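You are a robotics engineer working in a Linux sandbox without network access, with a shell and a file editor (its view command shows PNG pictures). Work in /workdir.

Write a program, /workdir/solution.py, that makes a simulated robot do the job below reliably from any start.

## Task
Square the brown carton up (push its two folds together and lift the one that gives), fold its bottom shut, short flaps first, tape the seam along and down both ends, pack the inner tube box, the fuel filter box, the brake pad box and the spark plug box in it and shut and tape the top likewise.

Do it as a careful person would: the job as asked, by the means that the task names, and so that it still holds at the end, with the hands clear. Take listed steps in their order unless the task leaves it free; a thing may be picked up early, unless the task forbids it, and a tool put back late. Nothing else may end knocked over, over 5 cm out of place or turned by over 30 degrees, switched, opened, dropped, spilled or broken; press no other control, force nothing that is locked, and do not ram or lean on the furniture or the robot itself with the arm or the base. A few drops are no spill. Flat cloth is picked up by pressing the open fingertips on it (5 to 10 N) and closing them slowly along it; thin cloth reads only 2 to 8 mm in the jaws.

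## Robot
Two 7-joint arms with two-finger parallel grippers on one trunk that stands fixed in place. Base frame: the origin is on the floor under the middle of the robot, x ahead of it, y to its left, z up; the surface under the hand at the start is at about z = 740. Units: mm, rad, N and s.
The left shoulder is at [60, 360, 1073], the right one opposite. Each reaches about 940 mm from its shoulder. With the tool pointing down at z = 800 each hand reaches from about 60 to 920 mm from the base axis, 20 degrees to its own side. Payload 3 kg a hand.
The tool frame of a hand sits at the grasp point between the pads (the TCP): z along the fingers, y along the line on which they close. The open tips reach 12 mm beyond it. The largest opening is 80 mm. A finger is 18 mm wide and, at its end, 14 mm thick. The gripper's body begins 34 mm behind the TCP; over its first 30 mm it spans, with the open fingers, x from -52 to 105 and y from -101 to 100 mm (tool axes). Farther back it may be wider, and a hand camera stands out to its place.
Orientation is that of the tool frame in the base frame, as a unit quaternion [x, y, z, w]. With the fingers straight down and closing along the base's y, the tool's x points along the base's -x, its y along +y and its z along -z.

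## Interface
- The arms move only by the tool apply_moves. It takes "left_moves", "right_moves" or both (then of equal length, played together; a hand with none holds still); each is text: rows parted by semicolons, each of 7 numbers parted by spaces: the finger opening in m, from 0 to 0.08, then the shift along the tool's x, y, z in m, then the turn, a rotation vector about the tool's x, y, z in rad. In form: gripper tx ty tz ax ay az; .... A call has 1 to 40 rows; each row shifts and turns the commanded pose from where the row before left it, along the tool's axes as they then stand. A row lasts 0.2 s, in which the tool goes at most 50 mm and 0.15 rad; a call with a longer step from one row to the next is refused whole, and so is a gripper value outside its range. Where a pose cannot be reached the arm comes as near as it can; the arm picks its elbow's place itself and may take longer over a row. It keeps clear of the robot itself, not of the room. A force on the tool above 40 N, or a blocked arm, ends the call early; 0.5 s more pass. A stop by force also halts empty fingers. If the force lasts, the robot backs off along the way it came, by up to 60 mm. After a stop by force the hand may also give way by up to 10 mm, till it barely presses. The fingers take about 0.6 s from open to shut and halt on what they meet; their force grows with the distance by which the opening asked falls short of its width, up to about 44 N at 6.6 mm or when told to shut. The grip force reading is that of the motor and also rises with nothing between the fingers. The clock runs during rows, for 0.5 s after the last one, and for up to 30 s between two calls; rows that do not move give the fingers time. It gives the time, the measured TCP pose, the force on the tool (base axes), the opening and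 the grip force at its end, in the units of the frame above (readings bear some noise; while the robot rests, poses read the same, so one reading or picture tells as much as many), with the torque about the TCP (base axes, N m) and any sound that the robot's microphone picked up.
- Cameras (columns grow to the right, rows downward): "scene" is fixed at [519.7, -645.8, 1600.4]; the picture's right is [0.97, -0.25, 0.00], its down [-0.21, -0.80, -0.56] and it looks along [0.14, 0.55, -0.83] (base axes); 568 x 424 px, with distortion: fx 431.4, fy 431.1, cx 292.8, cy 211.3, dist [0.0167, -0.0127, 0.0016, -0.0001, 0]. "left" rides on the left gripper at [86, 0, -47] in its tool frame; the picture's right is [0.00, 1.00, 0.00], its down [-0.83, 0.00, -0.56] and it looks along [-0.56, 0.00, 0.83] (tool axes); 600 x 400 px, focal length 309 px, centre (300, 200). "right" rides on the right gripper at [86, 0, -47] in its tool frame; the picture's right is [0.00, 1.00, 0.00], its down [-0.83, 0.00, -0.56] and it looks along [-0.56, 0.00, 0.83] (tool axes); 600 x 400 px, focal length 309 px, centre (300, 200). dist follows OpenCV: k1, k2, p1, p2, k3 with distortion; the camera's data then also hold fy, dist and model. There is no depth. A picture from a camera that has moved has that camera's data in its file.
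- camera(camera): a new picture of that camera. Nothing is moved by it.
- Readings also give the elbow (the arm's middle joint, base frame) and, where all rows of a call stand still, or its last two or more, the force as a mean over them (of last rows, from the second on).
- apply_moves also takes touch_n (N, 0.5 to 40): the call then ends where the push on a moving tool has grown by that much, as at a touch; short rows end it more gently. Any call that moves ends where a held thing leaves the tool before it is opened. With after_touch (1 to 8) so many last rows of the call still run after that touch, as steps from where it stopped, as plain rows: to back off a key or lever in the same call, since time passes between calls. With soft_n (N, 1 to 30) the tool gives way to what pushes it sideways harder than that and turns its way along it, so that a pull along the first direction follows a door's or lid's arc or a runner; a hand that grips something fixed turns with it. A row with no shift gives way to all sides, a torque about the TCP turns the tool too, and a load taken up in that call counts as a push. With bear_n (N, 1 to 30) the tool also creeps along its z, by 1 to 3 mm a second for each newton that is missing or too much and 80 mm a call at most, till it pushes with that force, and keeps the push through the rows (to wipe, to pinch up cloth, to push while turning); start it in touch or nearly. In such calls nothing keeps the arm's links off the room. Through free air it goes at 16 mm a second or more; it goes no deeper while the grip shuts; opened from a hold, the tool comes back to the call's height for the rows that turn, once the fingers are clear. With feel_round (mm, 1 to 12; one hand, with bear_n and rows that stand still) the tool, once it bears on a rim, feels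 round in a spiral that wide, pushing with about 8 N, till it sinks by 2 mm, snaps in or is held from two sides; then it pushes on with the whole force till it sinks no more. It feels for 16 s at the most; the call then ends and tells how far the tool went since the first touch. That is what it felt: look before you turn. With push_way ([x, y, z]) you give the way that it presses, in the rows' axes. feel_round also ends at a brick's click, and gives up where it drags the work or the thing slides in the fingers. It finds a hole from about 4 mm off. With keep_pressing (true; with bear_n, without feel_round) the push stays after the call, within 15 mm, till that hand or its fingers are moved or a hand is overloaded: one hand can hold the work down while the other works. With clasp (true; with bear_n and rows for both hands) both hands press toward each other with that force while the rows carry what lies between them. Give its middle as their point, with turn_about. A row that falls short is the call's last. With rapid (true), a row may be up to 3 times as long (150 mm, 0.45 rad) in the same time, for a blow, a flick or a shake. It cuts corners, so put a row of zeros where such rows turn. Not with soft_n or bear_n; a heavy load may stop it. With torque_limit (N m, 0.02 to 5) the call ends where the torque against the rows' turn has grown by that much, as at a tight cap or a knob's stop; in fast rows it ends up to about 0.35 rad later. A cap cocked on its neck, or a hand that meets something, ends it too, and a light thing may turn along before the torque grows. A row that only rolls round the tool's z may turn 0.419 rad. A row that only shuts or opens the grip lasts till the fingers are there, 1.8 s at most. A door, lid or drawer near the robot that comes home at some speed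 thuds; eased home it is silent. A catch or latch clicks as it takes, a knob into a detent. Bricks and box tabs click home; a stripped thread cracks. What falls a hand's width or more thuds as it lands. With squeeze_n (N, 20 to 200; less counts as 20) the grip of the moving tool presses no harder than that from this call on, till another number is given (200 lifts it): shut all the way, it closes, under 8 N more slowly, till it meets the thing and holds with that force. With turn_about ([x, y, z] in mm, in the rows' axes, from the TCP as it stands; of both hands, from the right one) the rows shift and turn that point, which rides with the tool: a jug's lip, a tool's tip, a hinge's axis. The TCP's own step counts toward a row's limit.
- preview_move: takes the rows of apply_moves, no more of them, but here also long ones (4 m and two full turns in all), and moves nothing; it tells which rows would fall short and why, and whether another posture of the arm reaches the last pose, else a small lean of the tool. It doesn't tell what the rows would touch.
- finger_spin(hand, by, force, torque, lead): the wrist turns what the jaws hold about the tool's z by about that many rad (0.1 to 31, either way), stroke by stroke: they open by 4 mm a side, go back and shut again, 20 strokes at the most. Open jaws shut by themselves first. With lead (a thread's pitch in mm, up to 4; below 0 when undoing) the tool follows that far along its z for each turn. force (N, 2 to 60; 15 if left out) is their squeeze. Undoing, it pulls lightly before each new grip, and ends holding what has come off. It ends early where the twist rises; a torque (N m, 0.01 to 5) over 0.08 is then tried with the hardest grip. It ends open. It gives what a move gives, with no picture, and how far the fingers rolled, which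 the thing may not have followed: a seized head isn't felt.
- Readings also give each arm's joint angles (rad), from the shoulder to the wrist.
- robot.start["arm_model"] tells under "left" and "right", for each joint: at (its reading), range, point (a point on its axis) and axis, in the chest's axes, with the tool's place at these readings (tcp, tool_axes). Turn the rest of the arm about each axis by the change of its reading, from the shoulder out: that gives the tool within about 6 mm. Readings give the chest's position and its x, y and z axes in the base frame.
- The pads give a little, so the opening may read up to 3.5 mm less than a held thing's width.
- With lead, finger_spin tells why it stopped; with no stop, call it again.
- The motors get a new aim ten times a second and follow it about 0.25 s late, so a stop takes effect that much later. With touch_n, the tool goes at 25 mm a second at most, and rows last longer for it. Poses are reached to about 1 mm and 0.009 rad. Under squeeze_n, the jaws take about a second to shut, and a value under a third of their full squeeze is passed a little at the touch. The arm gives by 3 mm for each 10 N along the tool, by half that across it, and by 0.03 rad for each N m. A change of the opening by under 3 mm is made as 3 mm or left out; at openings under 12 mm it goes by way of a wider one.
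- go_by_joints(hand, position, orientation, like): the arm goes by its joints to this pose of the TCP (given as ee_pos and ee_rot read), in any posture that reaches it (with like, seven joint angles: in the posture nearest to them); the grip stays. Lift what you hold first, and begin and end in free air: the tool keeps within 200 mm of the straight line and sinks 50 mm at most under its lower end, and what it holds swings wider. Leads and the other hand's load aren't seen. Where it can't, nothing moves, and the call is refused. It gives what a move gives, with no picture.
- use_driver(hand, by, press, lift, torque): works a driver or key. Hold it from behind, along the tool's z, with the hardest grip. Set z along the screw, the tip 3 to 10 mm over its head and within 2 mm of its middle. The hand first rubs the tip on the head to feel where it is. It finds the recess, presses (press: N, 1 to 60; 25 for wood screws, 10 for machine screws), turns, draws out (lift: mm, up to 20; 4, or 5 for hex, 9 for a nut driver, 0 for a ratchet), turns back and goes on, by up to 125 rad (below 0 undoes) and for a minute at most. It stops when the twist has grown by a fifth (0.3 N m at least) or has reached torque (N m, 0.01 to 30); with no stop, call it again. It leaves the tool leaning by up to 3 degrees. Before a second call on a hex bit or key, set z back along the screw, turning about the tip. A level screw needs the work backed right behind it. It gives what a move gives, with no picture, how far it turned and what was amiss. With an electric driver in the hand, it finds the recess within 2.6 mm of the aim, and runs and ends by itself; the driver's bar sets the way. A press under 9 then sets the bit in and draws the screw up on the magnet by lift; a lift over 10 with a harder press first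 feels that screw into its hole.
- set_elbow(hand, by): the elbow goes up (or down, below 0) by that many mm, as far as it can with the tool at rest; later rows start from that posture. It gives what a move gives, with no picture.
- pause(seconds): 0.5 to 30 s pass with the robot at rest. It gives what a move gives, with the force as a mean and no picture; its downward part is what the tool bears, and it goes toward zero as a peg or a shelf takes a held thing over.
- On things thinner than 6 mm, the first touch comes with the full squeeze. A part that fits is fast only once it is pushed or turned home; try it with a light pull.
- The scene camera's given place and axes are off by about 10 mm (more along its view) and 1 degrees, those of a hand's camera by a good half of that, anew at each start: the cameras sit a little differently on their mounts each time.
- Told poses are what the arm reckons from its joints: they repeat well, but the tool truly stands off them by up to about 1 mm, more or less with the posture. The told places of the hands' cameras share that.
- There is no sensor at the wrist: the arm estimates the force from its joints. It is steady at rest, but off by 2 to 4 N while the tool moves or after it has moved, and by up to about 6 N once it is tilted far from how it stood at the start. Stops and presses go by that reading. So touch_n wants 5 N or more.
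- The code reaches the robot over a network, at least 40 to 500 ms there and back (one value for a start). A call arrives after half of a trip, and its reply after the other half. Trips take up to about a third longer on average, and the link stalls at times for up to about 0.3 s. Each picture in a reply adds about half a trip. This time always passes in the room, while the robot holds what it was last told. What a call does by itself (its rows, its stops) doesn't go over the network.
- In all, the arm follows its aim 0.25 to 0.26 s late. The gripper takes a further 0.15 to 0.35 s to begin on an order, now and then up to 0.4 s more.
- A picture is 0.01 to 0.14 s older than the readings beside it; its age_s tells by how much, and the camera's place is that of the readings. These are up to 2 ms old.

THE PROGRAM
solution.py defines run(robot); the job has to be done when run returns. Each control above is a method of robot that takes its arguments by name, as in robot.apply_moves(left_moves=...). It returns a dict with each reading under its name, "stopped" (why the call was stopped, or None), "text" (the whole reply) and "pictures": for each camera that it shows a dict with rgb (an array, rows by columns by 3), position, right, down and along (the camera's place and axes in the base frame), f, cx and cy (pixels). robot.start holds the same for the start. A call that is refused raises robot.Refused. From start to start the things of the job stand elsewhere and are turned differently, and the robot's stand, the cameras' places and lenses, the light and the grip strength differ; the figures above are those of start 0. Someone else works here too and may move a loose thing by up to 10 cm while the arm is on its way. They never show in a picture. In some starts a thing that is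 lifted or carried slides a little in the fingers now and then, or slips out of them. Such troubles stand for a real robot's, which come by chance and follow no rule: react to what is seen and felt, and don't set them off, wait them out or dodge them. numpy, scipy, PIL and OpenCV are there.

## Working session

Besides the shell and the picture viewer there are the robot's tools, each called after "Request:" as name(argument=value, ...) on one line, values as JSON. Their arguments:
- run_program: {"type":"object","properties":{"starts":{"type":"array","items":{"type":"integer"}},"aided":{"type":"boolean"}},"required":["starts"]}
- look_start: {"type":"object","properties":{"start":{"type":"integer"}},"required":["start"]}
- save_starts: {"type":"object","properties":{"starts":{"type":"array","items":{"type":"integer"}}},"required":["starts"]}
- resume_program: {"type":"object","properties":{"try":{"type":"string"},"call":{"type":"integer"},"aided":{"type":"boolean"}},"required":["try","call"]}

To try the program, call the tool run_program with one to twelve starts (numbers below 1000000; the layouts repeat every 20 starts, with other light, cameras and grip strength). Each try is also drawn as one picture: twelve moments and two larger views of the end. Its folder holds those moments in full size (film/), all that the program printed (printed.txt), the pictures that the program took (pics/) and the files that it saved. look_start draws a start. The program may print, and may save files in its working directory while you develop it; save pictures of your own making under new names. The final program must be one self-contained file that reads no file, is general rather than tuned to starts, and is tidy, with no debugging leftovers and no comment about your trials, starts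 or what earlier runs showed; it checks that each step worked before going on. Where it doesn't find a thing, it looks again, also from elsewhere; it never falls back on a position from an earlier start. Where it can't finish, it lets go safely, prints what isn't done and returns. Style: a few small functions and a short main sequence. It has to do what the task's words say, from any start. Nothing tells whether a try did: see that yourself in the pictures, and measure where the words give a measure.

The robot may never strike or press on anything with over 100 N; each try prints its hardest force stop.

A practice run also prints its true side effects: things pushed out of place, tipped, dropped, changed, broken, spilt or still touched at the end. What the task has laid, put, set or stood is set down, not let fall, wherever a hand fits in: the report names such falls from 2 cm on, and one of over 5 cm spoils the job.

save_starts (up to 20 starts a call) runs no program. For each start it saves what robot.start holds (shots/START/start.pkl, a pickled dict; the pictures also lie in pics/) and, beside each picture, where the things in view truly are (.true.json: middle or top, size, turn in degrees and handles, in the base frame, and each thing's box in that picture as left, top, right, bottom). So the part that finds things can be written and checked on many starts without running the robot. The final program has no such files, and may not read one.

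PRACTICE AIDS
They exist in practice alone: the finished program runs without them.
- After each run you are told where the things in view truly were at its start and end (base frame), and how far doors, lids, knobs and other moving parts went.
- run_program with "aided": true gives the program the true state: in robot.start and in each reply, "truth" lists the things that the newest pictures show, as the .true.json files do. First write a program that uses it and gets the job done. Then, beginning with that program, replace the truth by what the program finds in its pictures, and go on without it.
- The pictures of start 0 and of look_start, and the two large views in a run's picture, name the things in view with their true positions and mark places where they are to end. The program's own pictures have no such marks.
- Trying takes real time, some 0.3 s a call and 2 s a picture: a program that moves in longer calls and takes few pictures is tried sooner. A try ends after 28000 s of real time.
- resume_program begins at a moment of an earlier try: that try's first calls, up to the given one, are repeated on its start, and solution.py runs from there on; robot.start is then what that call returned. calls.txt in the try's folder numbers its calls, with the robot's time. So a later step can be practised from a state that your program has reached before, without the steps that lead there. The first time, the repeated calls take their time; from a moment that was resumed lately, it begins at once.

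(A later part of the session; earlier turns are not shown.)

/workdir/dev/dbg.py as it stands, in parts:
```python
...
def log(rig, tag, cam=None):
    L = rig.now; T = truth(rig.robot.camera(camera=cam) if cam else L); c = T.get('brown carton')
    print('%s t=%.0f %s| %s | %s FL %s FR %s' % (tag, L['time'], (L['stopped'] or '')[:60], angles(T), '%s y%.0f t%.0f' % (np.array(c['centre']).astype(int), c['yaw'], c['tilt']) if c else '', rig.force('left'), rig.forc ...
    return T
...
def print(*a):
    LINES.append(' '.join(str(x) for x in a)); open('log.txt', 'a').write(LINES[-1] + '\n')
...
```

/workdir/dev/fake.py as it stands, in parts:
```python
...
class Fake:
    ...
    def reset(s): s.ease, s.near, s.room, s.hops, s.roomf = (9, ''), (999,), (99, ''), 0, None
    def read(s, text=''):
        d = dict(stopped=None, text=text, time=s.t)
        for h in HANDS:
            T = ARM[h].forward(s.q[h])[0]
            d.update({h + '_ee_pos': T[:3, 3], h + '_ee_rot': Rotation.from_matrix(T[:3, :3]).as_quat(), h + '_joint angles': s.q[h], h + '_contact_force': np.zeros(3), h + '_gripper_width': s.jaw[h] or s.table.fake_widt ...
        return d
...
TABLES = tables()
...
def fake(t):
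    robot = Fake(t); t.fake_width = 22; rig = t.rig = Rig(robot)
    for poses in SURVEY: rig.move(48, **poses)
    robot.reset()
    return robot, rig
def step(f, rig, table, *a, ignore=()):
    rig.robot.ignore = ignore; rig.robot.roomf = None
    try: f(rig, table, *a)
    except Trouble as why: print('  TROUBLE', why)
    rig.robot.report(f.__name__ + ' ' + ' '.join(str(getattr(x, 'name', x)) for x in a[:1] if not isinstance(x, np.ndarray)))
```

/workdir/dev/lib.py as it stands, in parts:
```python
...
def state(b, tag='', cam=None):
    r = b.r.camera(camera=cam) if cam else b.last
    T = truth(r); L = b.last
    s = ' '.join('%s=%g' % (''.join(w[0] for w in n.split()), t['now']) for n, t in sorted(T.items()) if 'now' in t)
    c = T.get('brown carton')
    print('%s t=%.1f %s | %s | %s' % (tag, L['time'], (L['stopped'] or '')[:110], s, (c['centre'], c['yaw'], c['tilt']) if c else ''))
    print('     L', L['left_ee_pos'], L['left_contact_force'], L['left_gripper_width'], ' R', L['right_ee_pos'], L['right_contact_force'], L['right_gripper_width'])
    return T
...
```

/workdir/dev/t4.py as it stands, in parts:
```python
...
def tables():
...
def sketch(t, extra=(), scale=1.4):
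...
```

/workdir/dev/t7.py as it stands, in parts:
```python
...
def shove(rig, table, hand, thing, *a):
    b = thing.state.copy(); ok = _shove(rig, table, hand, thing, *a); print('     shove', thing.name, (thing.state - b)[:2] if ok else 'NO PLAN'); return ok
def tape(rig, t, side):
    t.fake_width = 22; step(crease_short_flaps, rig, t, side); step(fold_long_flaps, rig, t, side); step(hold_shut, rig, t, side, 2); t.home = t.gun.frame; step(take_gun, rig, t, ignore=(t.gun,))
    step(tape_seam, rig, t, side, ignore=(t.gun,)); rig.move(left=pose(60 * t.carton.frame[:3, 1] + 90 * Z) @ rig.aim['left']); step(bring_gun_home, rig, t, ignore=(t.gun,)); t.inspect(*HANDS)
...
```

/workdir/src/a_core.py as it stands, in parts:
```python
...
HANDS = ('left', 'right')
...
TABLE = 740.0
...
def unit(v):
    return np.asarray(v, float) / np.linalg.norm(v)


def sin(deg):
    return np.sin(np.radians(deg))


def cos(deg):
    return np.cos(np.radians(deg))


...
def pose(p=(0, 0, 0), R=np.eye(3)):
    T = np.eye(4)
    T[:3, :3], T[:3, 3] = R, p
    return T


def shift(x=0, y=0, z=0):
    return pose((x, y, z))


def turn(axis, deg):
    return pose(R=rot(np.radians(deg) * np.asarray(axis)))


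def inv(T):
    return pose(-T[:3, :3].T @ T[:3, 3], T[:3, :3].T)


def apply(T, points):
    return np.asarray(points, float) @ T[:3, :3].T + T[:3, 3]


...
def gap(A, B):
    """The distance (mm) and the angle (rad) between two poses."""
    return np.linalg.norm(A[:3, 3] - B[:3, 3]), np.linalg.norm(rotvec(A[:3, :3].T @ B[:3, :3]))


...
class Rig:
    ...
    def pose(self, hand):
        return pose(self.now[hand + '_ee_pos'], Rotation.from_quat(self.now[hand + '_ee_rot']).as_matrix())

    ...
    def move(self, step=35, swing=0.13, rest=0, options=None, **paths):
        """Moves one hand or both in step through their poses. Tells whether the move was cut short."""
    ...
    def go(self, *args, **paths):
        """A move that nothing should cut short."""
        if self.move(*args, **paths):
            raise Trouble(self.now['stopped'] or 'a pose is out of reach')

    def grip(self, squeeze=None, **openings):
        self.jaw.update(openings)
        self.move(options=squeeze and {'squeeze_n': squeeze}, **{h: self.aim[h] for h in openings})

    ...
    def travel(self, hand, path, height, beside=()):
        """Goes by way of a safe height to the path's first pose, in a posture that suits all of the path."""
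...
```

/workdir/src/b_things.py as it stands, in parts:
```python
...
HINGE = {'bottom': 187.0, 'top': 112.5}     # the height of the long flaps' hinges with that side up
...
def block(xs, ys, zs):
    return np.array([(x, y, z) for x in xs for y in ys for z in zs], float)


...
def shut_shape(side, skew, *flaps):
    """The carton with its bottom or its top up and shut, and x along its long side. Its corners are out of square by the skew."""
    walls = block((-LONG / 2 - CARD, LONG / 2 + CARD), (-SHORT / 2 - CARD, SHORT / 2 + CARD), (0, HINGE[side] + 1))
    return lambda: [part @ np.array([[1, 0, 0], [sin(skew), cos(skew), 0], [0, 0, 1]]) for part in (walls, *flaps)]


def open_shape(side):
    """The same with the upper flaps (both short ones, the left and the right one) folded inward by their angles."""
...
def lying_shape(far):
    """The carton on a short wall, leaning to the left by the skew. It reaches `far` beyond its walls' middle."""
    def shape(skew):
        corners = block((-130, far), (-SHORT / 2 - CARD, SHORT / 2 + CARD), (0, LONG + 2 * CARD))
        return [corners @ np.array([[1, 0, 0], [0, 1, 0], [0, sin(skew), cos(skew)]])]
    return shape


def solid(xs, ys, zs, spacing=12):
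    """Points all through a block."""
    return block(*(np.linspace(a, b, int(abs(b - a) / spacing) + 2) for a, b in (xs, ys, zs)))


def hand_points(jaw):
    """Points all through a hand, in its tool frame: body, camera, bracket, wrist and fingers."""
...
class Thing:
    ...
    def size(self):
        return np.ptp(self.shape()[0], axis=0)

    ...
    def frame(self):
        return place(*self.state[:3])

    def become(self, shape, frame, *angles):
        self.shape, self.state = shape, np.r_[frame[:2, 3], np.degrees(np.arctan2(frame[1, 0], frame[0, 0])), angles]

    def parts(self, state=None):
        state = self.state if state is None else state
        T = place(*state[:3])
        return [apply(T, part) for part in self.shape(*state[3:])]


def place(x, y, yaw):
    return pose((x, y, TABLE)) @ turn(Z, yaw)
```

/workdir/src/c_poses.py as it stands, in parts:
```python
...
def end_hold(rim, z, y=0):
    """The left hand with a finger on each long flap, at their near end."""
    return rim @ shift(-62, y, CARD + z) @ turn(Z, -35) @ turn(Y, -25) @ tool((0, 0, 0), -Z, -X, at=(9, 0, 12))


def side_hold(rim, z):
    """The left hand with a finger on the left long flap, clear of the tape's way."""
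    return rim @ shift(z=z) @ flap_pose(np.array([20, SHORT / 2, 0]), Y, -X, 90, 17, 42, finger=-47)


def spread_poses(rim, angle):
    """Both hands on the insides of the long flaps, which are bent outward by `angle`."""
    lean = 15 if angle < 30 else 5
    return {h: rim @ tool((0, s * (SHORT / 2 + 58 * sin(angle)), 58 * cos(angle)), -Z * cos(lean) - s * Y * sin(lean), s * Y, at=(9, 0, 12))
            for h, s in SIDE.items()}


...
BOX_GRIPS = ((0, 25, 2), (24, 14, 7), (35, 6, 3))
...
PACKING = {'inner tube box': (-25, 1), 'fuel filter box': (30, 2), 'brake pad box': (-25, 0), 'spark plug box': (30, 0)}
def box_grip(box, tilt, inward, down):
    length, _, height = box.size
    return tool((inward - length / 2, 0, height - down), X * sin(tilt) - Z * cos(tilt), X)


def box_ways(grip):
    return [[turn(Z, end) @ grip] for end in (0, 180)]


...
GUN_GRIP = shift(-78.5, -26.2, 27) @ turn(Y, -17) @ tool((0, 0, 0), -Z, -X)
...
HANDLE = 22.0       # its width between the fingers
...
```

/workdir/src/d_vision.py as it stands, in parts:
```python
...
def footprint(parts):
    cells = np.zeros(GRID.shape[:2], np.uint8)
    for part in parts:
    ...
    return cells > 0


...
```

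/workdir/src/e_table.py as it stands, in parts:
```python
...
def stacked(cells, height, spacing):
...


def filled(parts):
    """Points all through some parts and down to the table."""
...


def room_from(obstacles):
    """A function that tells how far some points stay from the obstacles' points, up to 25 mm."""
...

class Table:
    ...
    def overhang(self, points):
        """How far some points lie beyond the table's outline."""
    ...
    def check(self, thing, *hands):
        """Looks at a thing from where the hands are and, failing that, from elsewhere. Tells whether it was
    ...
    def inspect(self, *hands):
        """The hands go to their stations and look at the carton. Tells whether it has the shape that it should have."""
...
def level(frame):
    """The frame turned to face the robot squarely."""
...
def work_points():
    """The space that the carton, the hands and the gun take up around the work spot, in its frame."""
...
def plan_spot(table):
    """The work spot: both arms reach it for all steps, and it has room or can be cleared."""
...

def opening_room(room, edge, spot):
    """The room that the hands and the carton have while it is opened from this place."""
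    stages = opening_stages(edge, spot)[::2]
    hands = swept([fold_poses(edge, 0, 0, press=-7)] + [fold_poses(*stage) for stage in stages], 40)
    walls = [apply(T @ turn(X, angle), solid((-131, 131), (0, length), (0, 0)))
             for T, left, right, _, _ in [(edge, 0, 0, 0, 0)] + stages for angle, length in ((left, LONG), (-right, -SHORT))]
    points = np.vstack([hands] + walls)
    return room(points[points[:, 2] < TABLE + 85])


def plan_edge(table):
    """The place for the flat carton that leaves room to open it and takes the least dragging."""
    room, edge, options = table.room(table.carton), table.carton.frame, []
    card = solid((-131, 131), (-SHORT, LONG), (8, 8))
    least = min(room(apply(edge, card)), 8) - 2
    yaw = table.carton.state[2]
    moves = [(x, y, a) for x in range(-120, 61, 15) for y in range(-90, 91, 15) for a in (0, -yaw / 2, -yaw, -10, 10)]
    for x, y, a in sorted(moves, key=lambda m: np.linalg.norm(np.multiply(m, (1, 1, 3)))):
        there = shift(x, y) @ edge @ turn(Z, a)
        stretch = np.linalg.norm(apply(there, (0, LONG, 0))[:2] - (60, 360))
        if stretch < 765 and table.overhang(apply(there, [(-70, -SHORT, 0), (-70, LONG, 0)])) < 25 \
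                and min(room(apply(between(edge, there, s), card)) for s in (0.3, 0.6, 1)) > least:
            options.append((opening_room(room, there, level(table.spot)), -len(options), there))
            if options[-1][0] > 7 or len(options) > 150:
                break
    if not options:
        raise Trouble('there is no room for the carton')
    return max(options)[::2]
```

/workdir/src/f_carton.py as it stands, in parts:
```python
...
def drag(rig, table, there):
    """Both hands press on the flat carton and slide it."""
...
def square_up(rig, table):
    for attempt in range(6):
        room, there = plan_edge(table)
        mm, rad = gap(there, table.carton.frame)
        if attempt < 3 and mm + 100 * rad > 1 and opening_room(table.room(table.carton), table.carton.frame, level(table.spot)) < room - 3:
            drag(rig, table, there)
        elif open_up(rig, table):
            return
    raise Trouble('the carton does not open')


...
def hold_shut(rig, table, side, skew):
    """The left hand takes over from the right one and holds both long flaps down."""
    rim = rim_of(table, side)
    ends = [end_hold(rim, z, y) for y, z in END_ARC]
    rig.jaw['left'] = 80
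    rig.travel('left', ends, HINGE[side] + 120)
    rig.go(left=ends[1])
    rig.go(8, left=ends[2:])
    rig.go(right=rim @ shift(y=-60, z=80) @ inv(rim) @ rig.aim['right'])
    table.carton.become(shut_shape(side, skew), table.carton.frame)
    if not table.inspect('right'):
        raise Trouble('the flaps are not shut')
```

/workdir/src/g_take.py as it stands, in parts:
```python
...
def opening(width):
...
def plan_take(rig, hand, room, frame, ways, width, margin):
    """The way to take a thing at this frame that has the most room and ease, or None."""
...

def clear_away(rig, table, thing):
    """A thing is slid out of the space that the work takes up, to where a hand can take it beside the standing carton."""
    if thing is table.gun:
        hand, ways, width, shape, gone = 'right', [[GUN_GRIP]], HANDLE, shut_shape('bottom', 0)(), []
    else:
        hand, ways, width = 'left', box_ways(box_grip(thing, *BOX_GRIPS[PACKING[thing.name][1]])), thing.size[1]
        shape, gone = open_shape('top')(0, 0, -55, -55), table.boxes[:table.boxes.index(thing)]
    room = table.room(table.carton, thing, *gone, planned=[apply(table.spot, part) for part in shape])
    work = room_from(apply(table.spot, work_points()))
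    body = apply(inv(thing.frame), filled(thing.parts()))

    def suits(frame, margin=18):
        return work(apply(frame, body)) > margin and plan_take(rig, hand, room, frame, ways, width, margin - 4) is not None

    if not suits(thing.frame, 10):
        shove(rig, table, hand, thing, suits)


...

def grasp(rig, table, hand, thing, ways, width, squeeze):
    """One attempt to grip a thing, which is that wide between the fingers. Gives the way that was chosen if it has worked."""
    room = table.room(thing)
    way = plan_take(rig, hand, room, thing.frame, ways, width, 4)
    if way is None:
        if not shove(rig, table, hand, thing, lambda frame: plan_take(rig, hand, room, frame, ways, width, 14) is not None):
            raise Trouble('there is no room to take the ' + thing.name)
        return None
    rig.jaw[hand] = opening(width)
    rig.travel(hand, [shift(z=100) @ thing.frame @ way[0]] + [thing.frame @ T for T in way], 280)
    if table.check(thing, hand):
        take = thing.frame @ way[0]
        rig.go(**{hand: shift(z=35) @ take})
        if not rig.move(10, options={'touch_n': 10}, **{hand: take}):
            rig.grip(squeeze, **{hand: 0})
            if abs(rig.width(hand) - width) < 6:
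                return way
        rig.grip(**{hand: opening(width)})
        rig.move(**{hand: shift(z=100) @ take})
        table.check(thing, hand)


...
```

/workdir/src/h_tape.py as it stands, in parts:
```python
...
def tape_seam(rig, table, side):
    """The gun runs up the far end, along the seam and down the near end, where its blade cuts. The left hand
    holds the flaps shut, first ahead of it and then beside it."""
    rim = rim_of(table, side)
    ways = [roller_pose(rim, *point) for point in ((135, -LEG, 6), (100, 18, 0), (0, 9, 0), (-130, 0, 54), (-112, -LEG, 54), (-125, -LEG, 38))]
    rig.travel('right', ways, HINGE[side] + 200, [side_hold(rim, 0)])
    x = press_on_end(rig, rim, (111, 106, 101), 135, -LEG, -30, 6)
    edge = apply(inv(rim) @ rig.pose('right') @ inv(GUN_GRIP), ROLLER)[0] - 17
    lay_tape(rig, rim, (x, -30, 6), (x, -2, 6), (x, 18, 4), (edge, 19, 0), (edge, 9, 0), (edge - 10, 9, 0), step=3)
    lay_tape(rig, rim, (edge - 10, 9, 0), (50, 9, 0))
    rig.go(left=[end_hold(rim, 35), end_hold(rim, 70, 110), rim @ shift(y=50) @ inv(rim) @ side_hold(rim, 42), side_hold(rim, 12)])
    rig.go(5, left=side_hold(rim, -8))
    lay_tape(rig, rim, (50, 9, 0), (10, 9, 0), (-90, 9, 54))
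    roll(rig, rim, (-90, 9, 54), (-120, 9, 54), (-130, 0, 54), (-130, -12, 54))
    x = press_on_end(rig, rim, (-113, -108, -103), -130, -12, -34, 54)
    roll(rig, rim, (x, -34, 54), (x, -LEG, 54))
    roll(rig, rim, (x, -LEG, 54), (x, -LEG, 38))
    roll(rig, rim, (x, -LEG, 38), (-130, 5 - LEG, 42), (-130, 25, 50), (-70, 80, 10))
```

```bash
cd /workdir && (python3 dev/t7.py q 1 2 3 4 5 6 7 8 9 > /tmp/a.txt 2>&1 & python3 dev/t7.py q 10 11 12 13 14 15 16 17 18 19 > /tmp/b.txt 2>&1; wait); cat /tmp/a.txt /tmp/b.txt | cut -c1-150
```

```text
layout 1 [ 550.   -201.18]
layout 2 [ 540.   -209.76]
     shove tape gun [ 47.5  -82.27]
layout 3 [ 540.   -209.76]
     shove fuel filter box [45.96 45.96]
     shove brake pad box [45.96 45.96]
  !! tape_seam top              t=599 ease (0.04, 'r233') near (67, 'wrist', 'hand', 230) room (25, 'l230') hops 0
layout 4 [ 550.   -201.18]
     shove spark plug box [-17.5   30.31]
     shove brake pad box [20.  0.]
layout 5 [ 540.   -209.76]
     shove tape gun [ 69.28 -40.  ]
layout 6 [ 590.   -163.57]
     shove brake pad box [ 0. 50.]
layout 7 [ 550.   -201.18]
     shove tape gun [ 17.5  -30.31]
layout 8 [ 550.   -201.18]
layout 9 [ 550.   -201.18]
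     shove spark plug box [67.18 67.18]
     shove brake pad box [-43.3  25. ]
  !! square_up                  t= 81 ease (0.3, 'l14') near (113, 'fore', 'fore', 14) room (3, 'l15') hops 0
layout 10 [ 540.   -209.76]
     shove inner tube box [ 62.79 -16.82]
layout 11 [ 520.   -226.02]
     shove brake pad box [10.   17.32]
     shove spark plug box NO PLAN
     shove spark plug box NO PLAN
     shove spark plug box NO PLAN
  !! tape_seam bottom           t=252 ease (0.0, 'l89') near (67, 'wrist', 'hand', 88) room (25, 'l88') hops 0
  !! bring_gun_home             t=264 ease (0.03, 'l96') near (204, 'wrist', 'hand', 96) room (25, 'l96') hops 0
     shove spark plug box NO PLAN
  TROUBLE there is no room to take the spark plug box
  !! tape_seam top              t=578 ease (0.03, 'r229') near (67, 'wrist', 'hand', 226) room (19, 'l227') hops 0
layout 12 [ 550.   -201.18]
layout 13 [ 550.   -201.18]
     shove tape gun [  0. -50.]
layout 14 [ 580.  -173.5]
     shove inner tube box [80.  0.]
     shove fuel filter box [ 9.06 33.81]
     shove spark plug box NO PLAN
     shove spark plug box NO PLAN
     shove spark plug box NO PLAN
     shove spark plug box NO PLAN
  TROUBLE there is no room to take the spark plug box
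layout 15 [ 520.   -226.02]
  !! tape_seam top              t=570 ease (0.04, 'r223') near (66, 'wrist', 'hand', 220) room (25, 'l220') hops 0
layout 16 [ 550.   -201.18]
     shove spark plug box NO PLAN
     shove spark plug box NO PLAN
     shove spark plug box NO PLAN
     shove spark plug box NO PLAN
  TROUBLE there is no room to take the spark plug box
layout 17 [ 550.   -201.18]
     shove inner tube box [20.  0.]
layout 18 [ 550.   -201.18]
     shove inner tube box [77.78 77.78]
     shove spark plug box [185.   0.]
layout 19 [ 550.   -201.18]
```

```bash
cd /workdir && cat > dev/t15.py <<'E'
exec(open('/workdir/dev/fake.py').read())
import collections
def plan_shove(rig, table, hand, thing, suits):
    room, fist = table.room(thing), hand_points(0); why = collections.Counter()
    body = stacked(footprint(thing.parts()), 10, 10)
    least = min(room(body), 6) - 2
    for slide in (mm * np.array([cos(a), sin(a), 0]) for mm in range(20, 231, 15) for a in range(0, 360, 15)):
        if table.overhang(thing.frame[None, :3, 3] + slide + 50 * unit(slide)) > 0: why['edge'] += 1
        elif min(room(body + s * slide) for s in np.linspace(0.1, 1, 7)) < least: why['blocked'] += 1
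        elif not suits(pose(slide) @ thing.frame): why['unsuited'] += 1
        else: why['ok'] += 1
    print(thing.name, thing.state, 'room', room(body), dict(why))
ims = []
for n in (11, 14, 16, 18):
    t = TABLES[n]; robot, rig = fake(t); t.spot = plan_spot(t); print(n); clear_away(rig, t, t.boxes[3]); W = apply(t.spot, work_points())
    F = filled([apply(t.spot, p) for p in open_shape('top')(0, 0, -55, -55)])
    ims.append(sketch(t, [(F, (90, 0, 90)), (W[W[:, 2] < TABLE + 40], (255, 0, 255))], 3))
cv2.imwrite('/workdir/v/a.png', np.vstack([np.hstack(ims[:2]), np.hstack(ims[2:])]))
E
python3 dev/t15.py
```

```text
11
spark plug box [503.33 -83.87  43.56] room 25.0 {'unsuited': 84, 'blocked': 181, 'edge': 95}
14
spark plug box [564.28 -56.25  14.53] room 25.0 {'unsuited': 66, 'blocked': 178, 'edge': 116}
16
spark plug box [461.64 -94.78 -86.4 ] room 5.0990195135927845 {'blocked': 179, 'unsuited': 29, 'edge': 152}
18
spark plug box [534.51 -64.93  13.72] room 25.0 {'unsuited': 67, 'blocked': 231, 'edge': 62}
```

View /workdir/v/a.png

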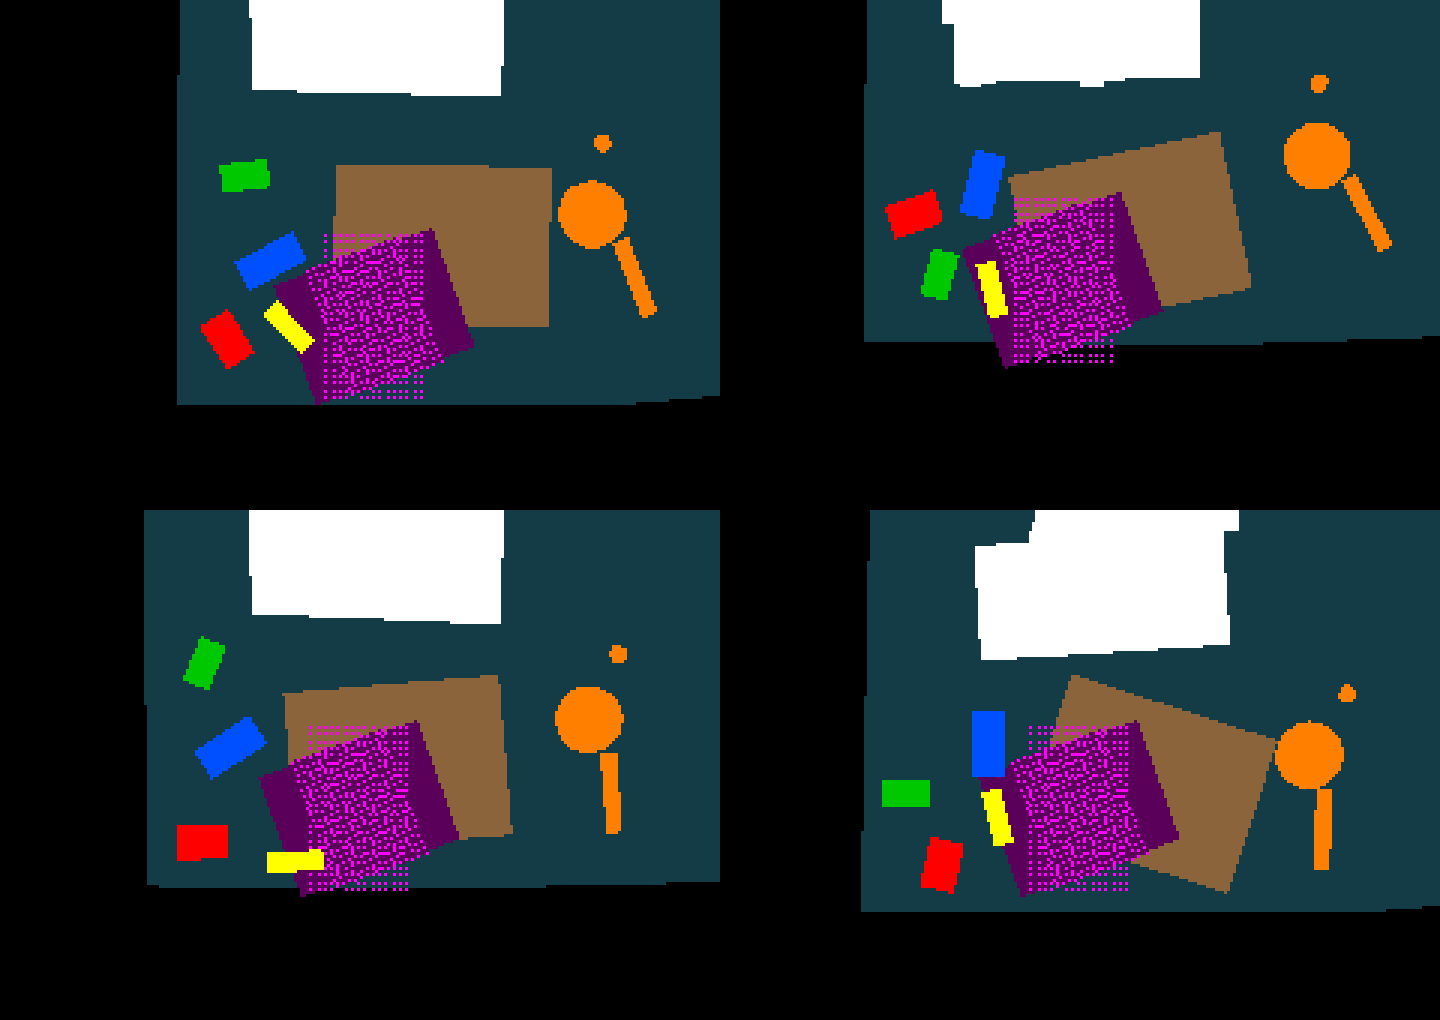

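```bash
cd /workdir && python3 - <<'E'
p='/workdir/src/g_take.py'; s=open(p).read()
a=s.index('def clear_away'); b=s.index('def grasp')
s=s[:a]+s[b:]
s+='''

def carry_aside(rig, table, box, suits):
    """A box is lifted over its neighbours to the nearest place that suits."""
    length, width, _ = box.size
    ways, room = box_ways(box_grip(box, 0, length / 2, 6)), table.room(box)
    rim = block((-length / 2 - 15, length / 2 + 15), (-width / 2 - 15, width / 2 + 15), [0])
    places = [place(*state) for state in block(range(350, 851, 20), range(-60, 301, 20), range(-70, 66, 45))]
    for there in sorted(places, key=lambda frame: gap(frame, box.frame)[0]):
        body = apply(there, solid((-length / 2, length / 2), (-width / 2, width / 2), (8, 8)))
        put = table.overhang(apply(there, rim)) == 0 and room(body) > 20 and suits(there) and plan_take(rig, 'left', room, there, ways, width, 10)
        if put:
            if grasp(rig, table, 'left', box, ways, width, 20):
                rig.travel('left', [shift(z=z) @ there @ put[0] for z in (80, 0)], 140)
                rig.go(left=shift(z=15) @ there @ put[0])
                rig.move(4, options={'touch_n': 8}, left=there @ put[0])
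                rig.grip(left=opening(width))
                rig.go(left=shift(z=100) @ rig.aim['left'])
                box.become(box.shape, there)
                table.check(box, 'left')
            return


def clear_away(rig, table, thing, work):
    """A thing is moved out of the work's way, to where a hand can take it beside the standing carton."""
    if thing is table.gun:
        hand, ways, width, shape, gone = 'right', [[GUN_GRIP]], HANDLE, shut_shape('bottom', 0)(), []
    else:
        hand, ways, width = 'left', box_ways(box_grip(thing, *BOX_GRIPS[PACKING[thing.name][1]])), thing.size[1]
        shape, gone = open_shape('top')(0, 0, -55, -55), table.boxes[:table.boxes.index(thing)]
    room = table.room(table.carton, thing, *gone, planned=[apply(table.spot, part) for part in shape])
    body = apply(inv(thing.frame), filled(thing.parts()))

    def suits(frame, margin=18):
        return work(apply(frame, body)) > margin and plan_take(rig, hand, room, frame, ways, width, margin - 2) is not None

    if not suits(thing.frame, 8) and not shove(rig, table, hand, thing, suits) and thing is not table.gun:
        carry_aside(rig, table, thing, suits)


def make_room(rig, table):
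    """Chooses the work spot and clears the space that the carton and the hands will take up."""
    table.spot = plan_spot(table)
    work = room_from(np.vstack([apply(table.spot, work_points()), opening_points(plan_edge(table), level(table.spot))]))
    for thing in 3 * sorted(table.loose, key=lambda thing: -gap(thing.frame, table.spot)[0]):
        clear_away(rig, table, thing, work)
'''
s=s.replace("for mm in range(20, 231, 15) for a in range(0, 360, 15)","for mm in range(20, 171, 15) for a in range(0, 360, 15)")
open(p,'w').write(s)

p='/workdir/src/e_table.py'; s=open(p).read()
s=s.replace('''def opening_room(room, edge, spot):
    """The room that the hands and the carton have while it is opened from this place."""''','''def opening_points(edge, spot):
    """The space that the hands and the carton take up while it is opened from this place."""''')
s=s.replace("    return room(points[points[:, 2] < TABLE + 85])","    return points[points[:, 2] < TABLE + 85]")
s=s.replace('''            options.append((opening_room(room, there, level(table.spot)), -len(options), there))
            if options[-1][0] > 7 or len(options) > 150:''','''            options.append((room(opening_points(there, level(table.spot))) - len(options) / 40, there))
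            if options[-1][0] > 7 or len(options) > 150:''')
s=s.replace("    return max(options)[::2]","    return max(options, key=lambda option: option[0])[1]")
open(p,'w').write(s)

p='/workdir/src/f_carton.py'; s=open(p).read()
s=s.replace('''        room, there = plan_edge(table)
        mm, rad = gap(there, table.carton.frame)
        if attempt < 3 and mm + 100 * rad > 1 and opening_room(table.room(table.carton), table.carton.frame, level(table.spot)) < room - 3:
''','''        there = plan_edge(table)
        mm, rad = gap(there, table.carton.frame)
        if attempt < 3 and mm + 100 * rad > (1, 16, 25)[attempt]:
''')
s=s.replace('''    rig.travel('left', ends, HINGE[side] + 120)
''','''    rig.travel('left', ends + step_aside(rim), HINGE[side] + 120)
''')
open(p,'w').write(s)

p='/workdir/src/c_poses.py'; s=open(p).read()
s=s.replace('''def spread_poses(''','''def step_aside(rim):
    return [end_hold(rim, 35), end_hold(rim, 70, 110), rim @ shift(y=50) @ inv(rim) @ side_hold(rim, 42), side_hold(rim, 12)]


def spread_poses(''')
open(p,'w').write(s)
p='/workdir/src/h_tape.py'; s=open(p).read()
s=s.replace("rig.go(left=[end_hold(rim, 35), end_hold(rim, 70, 110), rim @ shift(y=50) @ inv(rim) @ side_hold(rim, 42), side_hold(rim, 12)])","rig.go(left=step_aside(rim))")
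open(p,'w').write(s)
p='/workdir/dev/t7.py'; s=open(p).read()
s=s.replace("def tape(rig","_carry = carry_aside\ndef carry_aside(rig, table, thing, *a):\n    b = thing.state.copy(); table.fake_width = thing.size[1]; _carry(rig, table, thing, *a); print('     carry', thing.name, b, thing.state)\n_drag = drag\ndef drag(rig, table, there): b = table.carton.state.copy(); _drag(rig, table, there); print('     drag', table.carton.state - b)\ndef tape(rig")
open(p,'w').write(s)
E
(python3 dev/t7.py q 0 1 2 3 4 5 6 7 8 9 > /tmp/a.txt 2>&1 & python3 dev/t7.py q 10 11 12 13 14 15 16 17 18 19 > /tmp/b.txt 2>&1; wait); cat /tmp/a.txt /tmp/b.txt | cut -c1-150
```

```text
layout 0 [ 550.   -201.18]
     shove spark plug box [95.26 55.  ]
layout 1 [ 550.   -201.18]
     shove inner tube box [17.32 10.  ]
layout 2 [ 540.   -209.76]
     shove tape gun [ 47.5  -82.27]
layout 3 [ 540.   -209.76]
     shove tape gun [ 17.5  -30.31]
     shove fuel filter box [45.96 45.96]
     shove brake pad box [40.   69.28]
     drag [-15.   0.   0.]
  !! tape_seam top              t=609 ease (0.04, 'r233') near (67, 'wrist', 'hand', 230) room (25, 'l230') hops 0
layout 4 [ 550.   -201.18]
     shove spark plug box [-25.   43.3]
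     shove brake pad box [20.  0.]
layout 5 [ 540.   -209.76]
     shove inner tube box [ 0. 20.]
     shove tape gun [-82.27 -47.5 ]
     shove tape gun [ -5.18 -19.32]
  !! tape_seam bottom           t=252 ease (0.03, 'r85') near (58, 'wrist', 'fore', 85) room (25, 'l89') hops 0
layout 6 [ 590.   -163.57]
     shove brake pad box [16.82 62.79]
layout 7 [ 550.   -201.18]
     shove tape gun [ 24.75 -24.75]
layout 8 [ 550.   -201.18]
     drag [-15.  15.   0.]
layout 9 [ 550.   -201.18]
     shove inner tube box [106.25  28.47]
     shove spark plug box [67.18 67.18]
     shove brake pad box [-43.3  25. ]
     drag [-30.   0.   0.]
layout 10 [ 540.   -209.76]
     shove inner tube box [ 91.76 -24.59]
layout 11 [ 520.   -226.02]
     shove brake pad box [10.   17.32]
     shove spark plug box NO PLAN
     carry spark plug box [503.33 -83.87  43.56] [670.  20. -70.]
     drag [-105.    0.    0.]
  !! tape_seam top              t=621 ease (0.03, 'r250') near (67, 'wrist', 'hand', 247) room (25, 'l247') hops 0
layout 12 [ 550.   -201.18]
layout 13 [ 550.   -201.18]
     shove tape gun [  0. -50.]
layout 14 [ 580.  -173.5]
     shove inner tube box [80.  0.]
     shove fuel filter box [ 0. 35.]
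     shove spark plug box NO PLAN
     carry spark plug box [564.28 -56.25  14.53] [770.  80. -70.]
layout 15 [ 520.   -226.02]
     drag [15.  0.  0.]
  !! tape_seam top              t=570 ease (0.04, 'r223') near (66, 'wrist', 'hand', 220) room (25, 'l220') hops 0
layout 16 [ 550.   -201.18]
     shove inner tube box [30.31 17.5 ]
     shove spark plug box NO PLAN
     shove spark plug box [-10.    17.32]
     carry spark plug box [461.64 -94.78 -86.4 ] [451.64 -77.46 -86.4 ]
     shove spark plug box NO PLAN
     carry spark plug box [451.64 -77.46 -86.4 ] [570.  60. -70.]
layout 17 [ 550.   -201.18]
     shove inner tube box [20.  0.]
     drag [-15.   0.   0.]
layout 18 [ 550.   -201.18]
     shove inner tube box [77.78 77.78]
     shove spark plug box NO PLAN
     carry spark plug box [534.51 -64.93  13.72] [710. -60. -25.]
     drag [-30.  15.  -0.]
layout 19 [ 550.   -201.18]
```

```bash
cd /workdir && cat > dev/t16.py <<'E'
exec(open('/workdir/dev/fake.py').read())
import sys
VERBOSE = False
def rep(s, tag): s.log.append((s.ease, s.near[0], tag)); s.reset()
Fake.report = rep
for x in map(int, sys.argv[1:]):
  for stretch in (725, 745, 765):
    t = pickle.loads(pickle.dumps(None)) or tables()[6]; robot, rig = fake(t); robot.log = []; t.loose = [t.gun]
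    t.spot = place(x, 360 - np.sqrt(stretch ** 2 - (x - 60) ** 2), 20); t.carton.become(lying_shape(130), level(t.spot), 20); t.inspect(*HANDS)
    def tape(rig, t, side):
        step(crease_short_flaps, rig, t, side); step(fold_long_flaps, rig, t, side); step(hold_shut, rig, t, side, 2); t.home = t.gun.frame; step(take_gun, rig, t)
        step(tape_seam, rig, t, side); rig.move(left=pose(60 * t.carton.frame[:3, 1] + 90 * Z) @ rig.aim['left']); step(bring_gun_home, rig, t); t.inspect(*HANDS)
    step(flip, rig, t, 'stand', t.spot, open_shape('bottom'), 0, 0, 0, 0); step(spread_flaps, rig, t, 'bottom'); t.carton.state[:3] += (3, 5, 4); tape(rig, t, 'bottom')
    t.carton.become(shut_shape('bottom', 2), t.spot @ shift(10, 12) @ turn(Z, 11)); step(straighten, rig, t, 'bottom', t.spot @ turn(Z, -6))
    step(flip, rig, t, 'tip', level(t.spot), lying_shape(59), 0); step(flip, rig, t, 'right', t.spot, open_shape('top'), 0, 0, 0, 0); step(spread_flaps, rig, t, 'top'); t.carton.state[:3] += (-3, -3, -3); tape(rig, t, 'top')
    print(x, stretch, int(t.spot[1, 3]), ' '.join('%s:%s%.2f' % (''.join(w[:2] for w in tag.replace('_', ' ').split()), e[1][0], e[0]) for e, _, tag in robot.log if e[0] < 0.22), '| near', min((n, tag) for _, n, tag in robot.log))
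E
(python3 dev/t16.py 520 550 > /tmp/a.txt 2>&1 & python3 dev/t16.py 580 610 > /tmp/b.txt 2>&1; wait); cat /tmp/a.txt /tmp/b.txt | cut -c1-200
```

```text
  TROUBLE the right arm does not reach
520 725 -200 crshflbo:r0.16 tasebo:r0.07 stbo:l0.05 crshflto:r0.10 | near (28, 'bring_gun_home ')
520 745 -226 crshflbo:r0.15 tasebo:r0.12 crshflto:r0.08 taseto:r0.00 | near (34, 'fold_long_flaps bottom')
520 765 -251 crshflbo:r0.18 crshflto:r0.08 taseto:r0.02 | near (16, 'fold_long_flaps bottom')
550 725 -174 tasebo:r0.21 crshflto:r0.17 taseto:r0.00 | near (34, 'fold_long_flaps bottom')
550 745 -201 crshflto:r0.17 taseto:r0.06 | near (34, 'fold_long_flaps bottom')
550 765 -227 tasebo:r0.19 crshflto:r0.16 taseto:r0.04 | near (34, 'fold_long_flaps bottom')
580 725 -145 taseto:r0.12 | near (34, 'fold_long_flaps bottom')
580 745 -173 taseto:r0.15 | near (34, 'fold_long_flaps bottom')
580 765 -201 crshflto:l-0.01 taseto:r0.15 | near (34, 'fold_long_flaps bottom')
610 725 -112 taseto:r0.13 | near (34, 'fold_long_flaps bottom')
610 745 -142 crshflto:l0.12 taseto:r0.21 | near (34, 'fold_long_flaps bottom')
  TROUBLE the left arm does not reach
610 765 -171 crshflbo:l0.08 | near (34, 'fold_long_flaps bottom')
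```

```bash
cd /workdir && cat > dev/t17.py <<'E'
exec(open('/workdir/dev/fake.py').read())
import sys
def rep(s, tag): s.log.append((s.ease, s.near[0], tag)); s.reset()
Fake.report = rep
for x in map(int, sys.argv[1:]):
  for yaw in (15, 20, 25, 30):
    t = tables()[6]; robot, rig = fake(t); robot.log = []; t.loose = [t.gun]
    t.spot = place(x, 360 - np.sqrt(745 ** 2 - (x - 60) ** 2), yaw); t.carton.become(lying_shape(59), level(t.spot), 0); t.inspect(*HANDS)
    def tape(rig, t, side):
        step(crease_short_flaps, rig, t, side); step(fold_long_flaps, rig, t, side); step(hold_shut, rig, t, side, 2); t.home = t.gun.frame; step(take_gun, rig, t)
        step(tape_seam, rig, t, side); rig.move(left=pose(60 * t.carton.frame[:3, 1] + 90 * Z) @ rig.aim['left']); step(bring_gun_home, rig, t); t.inspect(*HANDS)
    step(flip, rig, t, 'right', t.spot, open_shape('top'), 0, 0, 0, 0); step(spread_flaps, rig, t, 'top'); tape(rig, t, 'top')
    print(x, yaw, int(t.spot[1, 3]), ' '.join('%s:%s%.2f' % (''.join(w[:2] for w in tag.replace('_', ' ').split()), e[1][0], e[0]) for e, _, tag in robot.log if e[0] < 0.3), '| near', min((n, tag) for _, n, tag in robot.log))
E
(python3 dev/t17.py 520 550 > /tmp/a.txt 2>&1 & python3 dev/t17.py 570 590 > /tmp/b.txt 2>&1; wait); cat /tmp/a.txt /tmp/b.txt | cut -c1-200
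```

```text
520 15 -226 crshflto:r0.05 taseto:r0.00 | near (34, 'fold_long_flaps top')
520 20 -226 crshflto:r0.11 hoshto:l0.22 taseto:r0.03 | near (34, 'fold_long_flaps top')
520 25 -226 crshflto:r0.15 taseto:r0.14 brguho:l0.10 | near (34, 'fold_long_flaps top')
520 30 -226 flri:l0.25 crshflto:r0.19 foloflto:r0.26 hoshto:l0.25 taseto:l0.15 brguho:l0.17 | near (34, 'fold_long_flaps top')
550 15 -201 crshflto:r0.16 taseto:r0.01 | near (34, 'fold_long_flaps top')
550 20 -201 crshflto:r0.23 taseto:r0.05 | near (34, 'fold_long_flaps top')
550 25 -201 crshflto:r0.17 taseto:r0.17 brguho:l0.27 | near (34, 'fold_long_flaps top')
550 30 -201 crshflto:r0.22 hoshto:l0.22 taseto:l0.20 brguho:l0.22 | near (34, 'fold_long_flaps top')
570 15 -183 crshflto:r0.22 taseto:r0.00 | near (34, 'fold_long_flaps top')
570 20 -183 crshflto:r0.29 taseto:r0.20 | near (34, 'fold_long_flaps top')
570 25 -183 taseto:r0.18 | near (34, 'fold_long_flaps top')
570 30 -183 taseto:l0.18 brguho:l0.15 | near (19, 'fold_long_flaps top')
590 15 -163 crshflto:l0.11 taseto:r0.14 | near (34, 'fold_long_flaps top')
590 20 -163 taseto:r0.19 | near (34, 'fold_long_flaps top')
590 25 -163 taseto:r0.23 | near (34, 'fold_long_flaps top')
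590 30 -163 flri:r0.29 taseto:l0.23 brguho:l0.26 | near (34, 'fold_long_flaps top')
```

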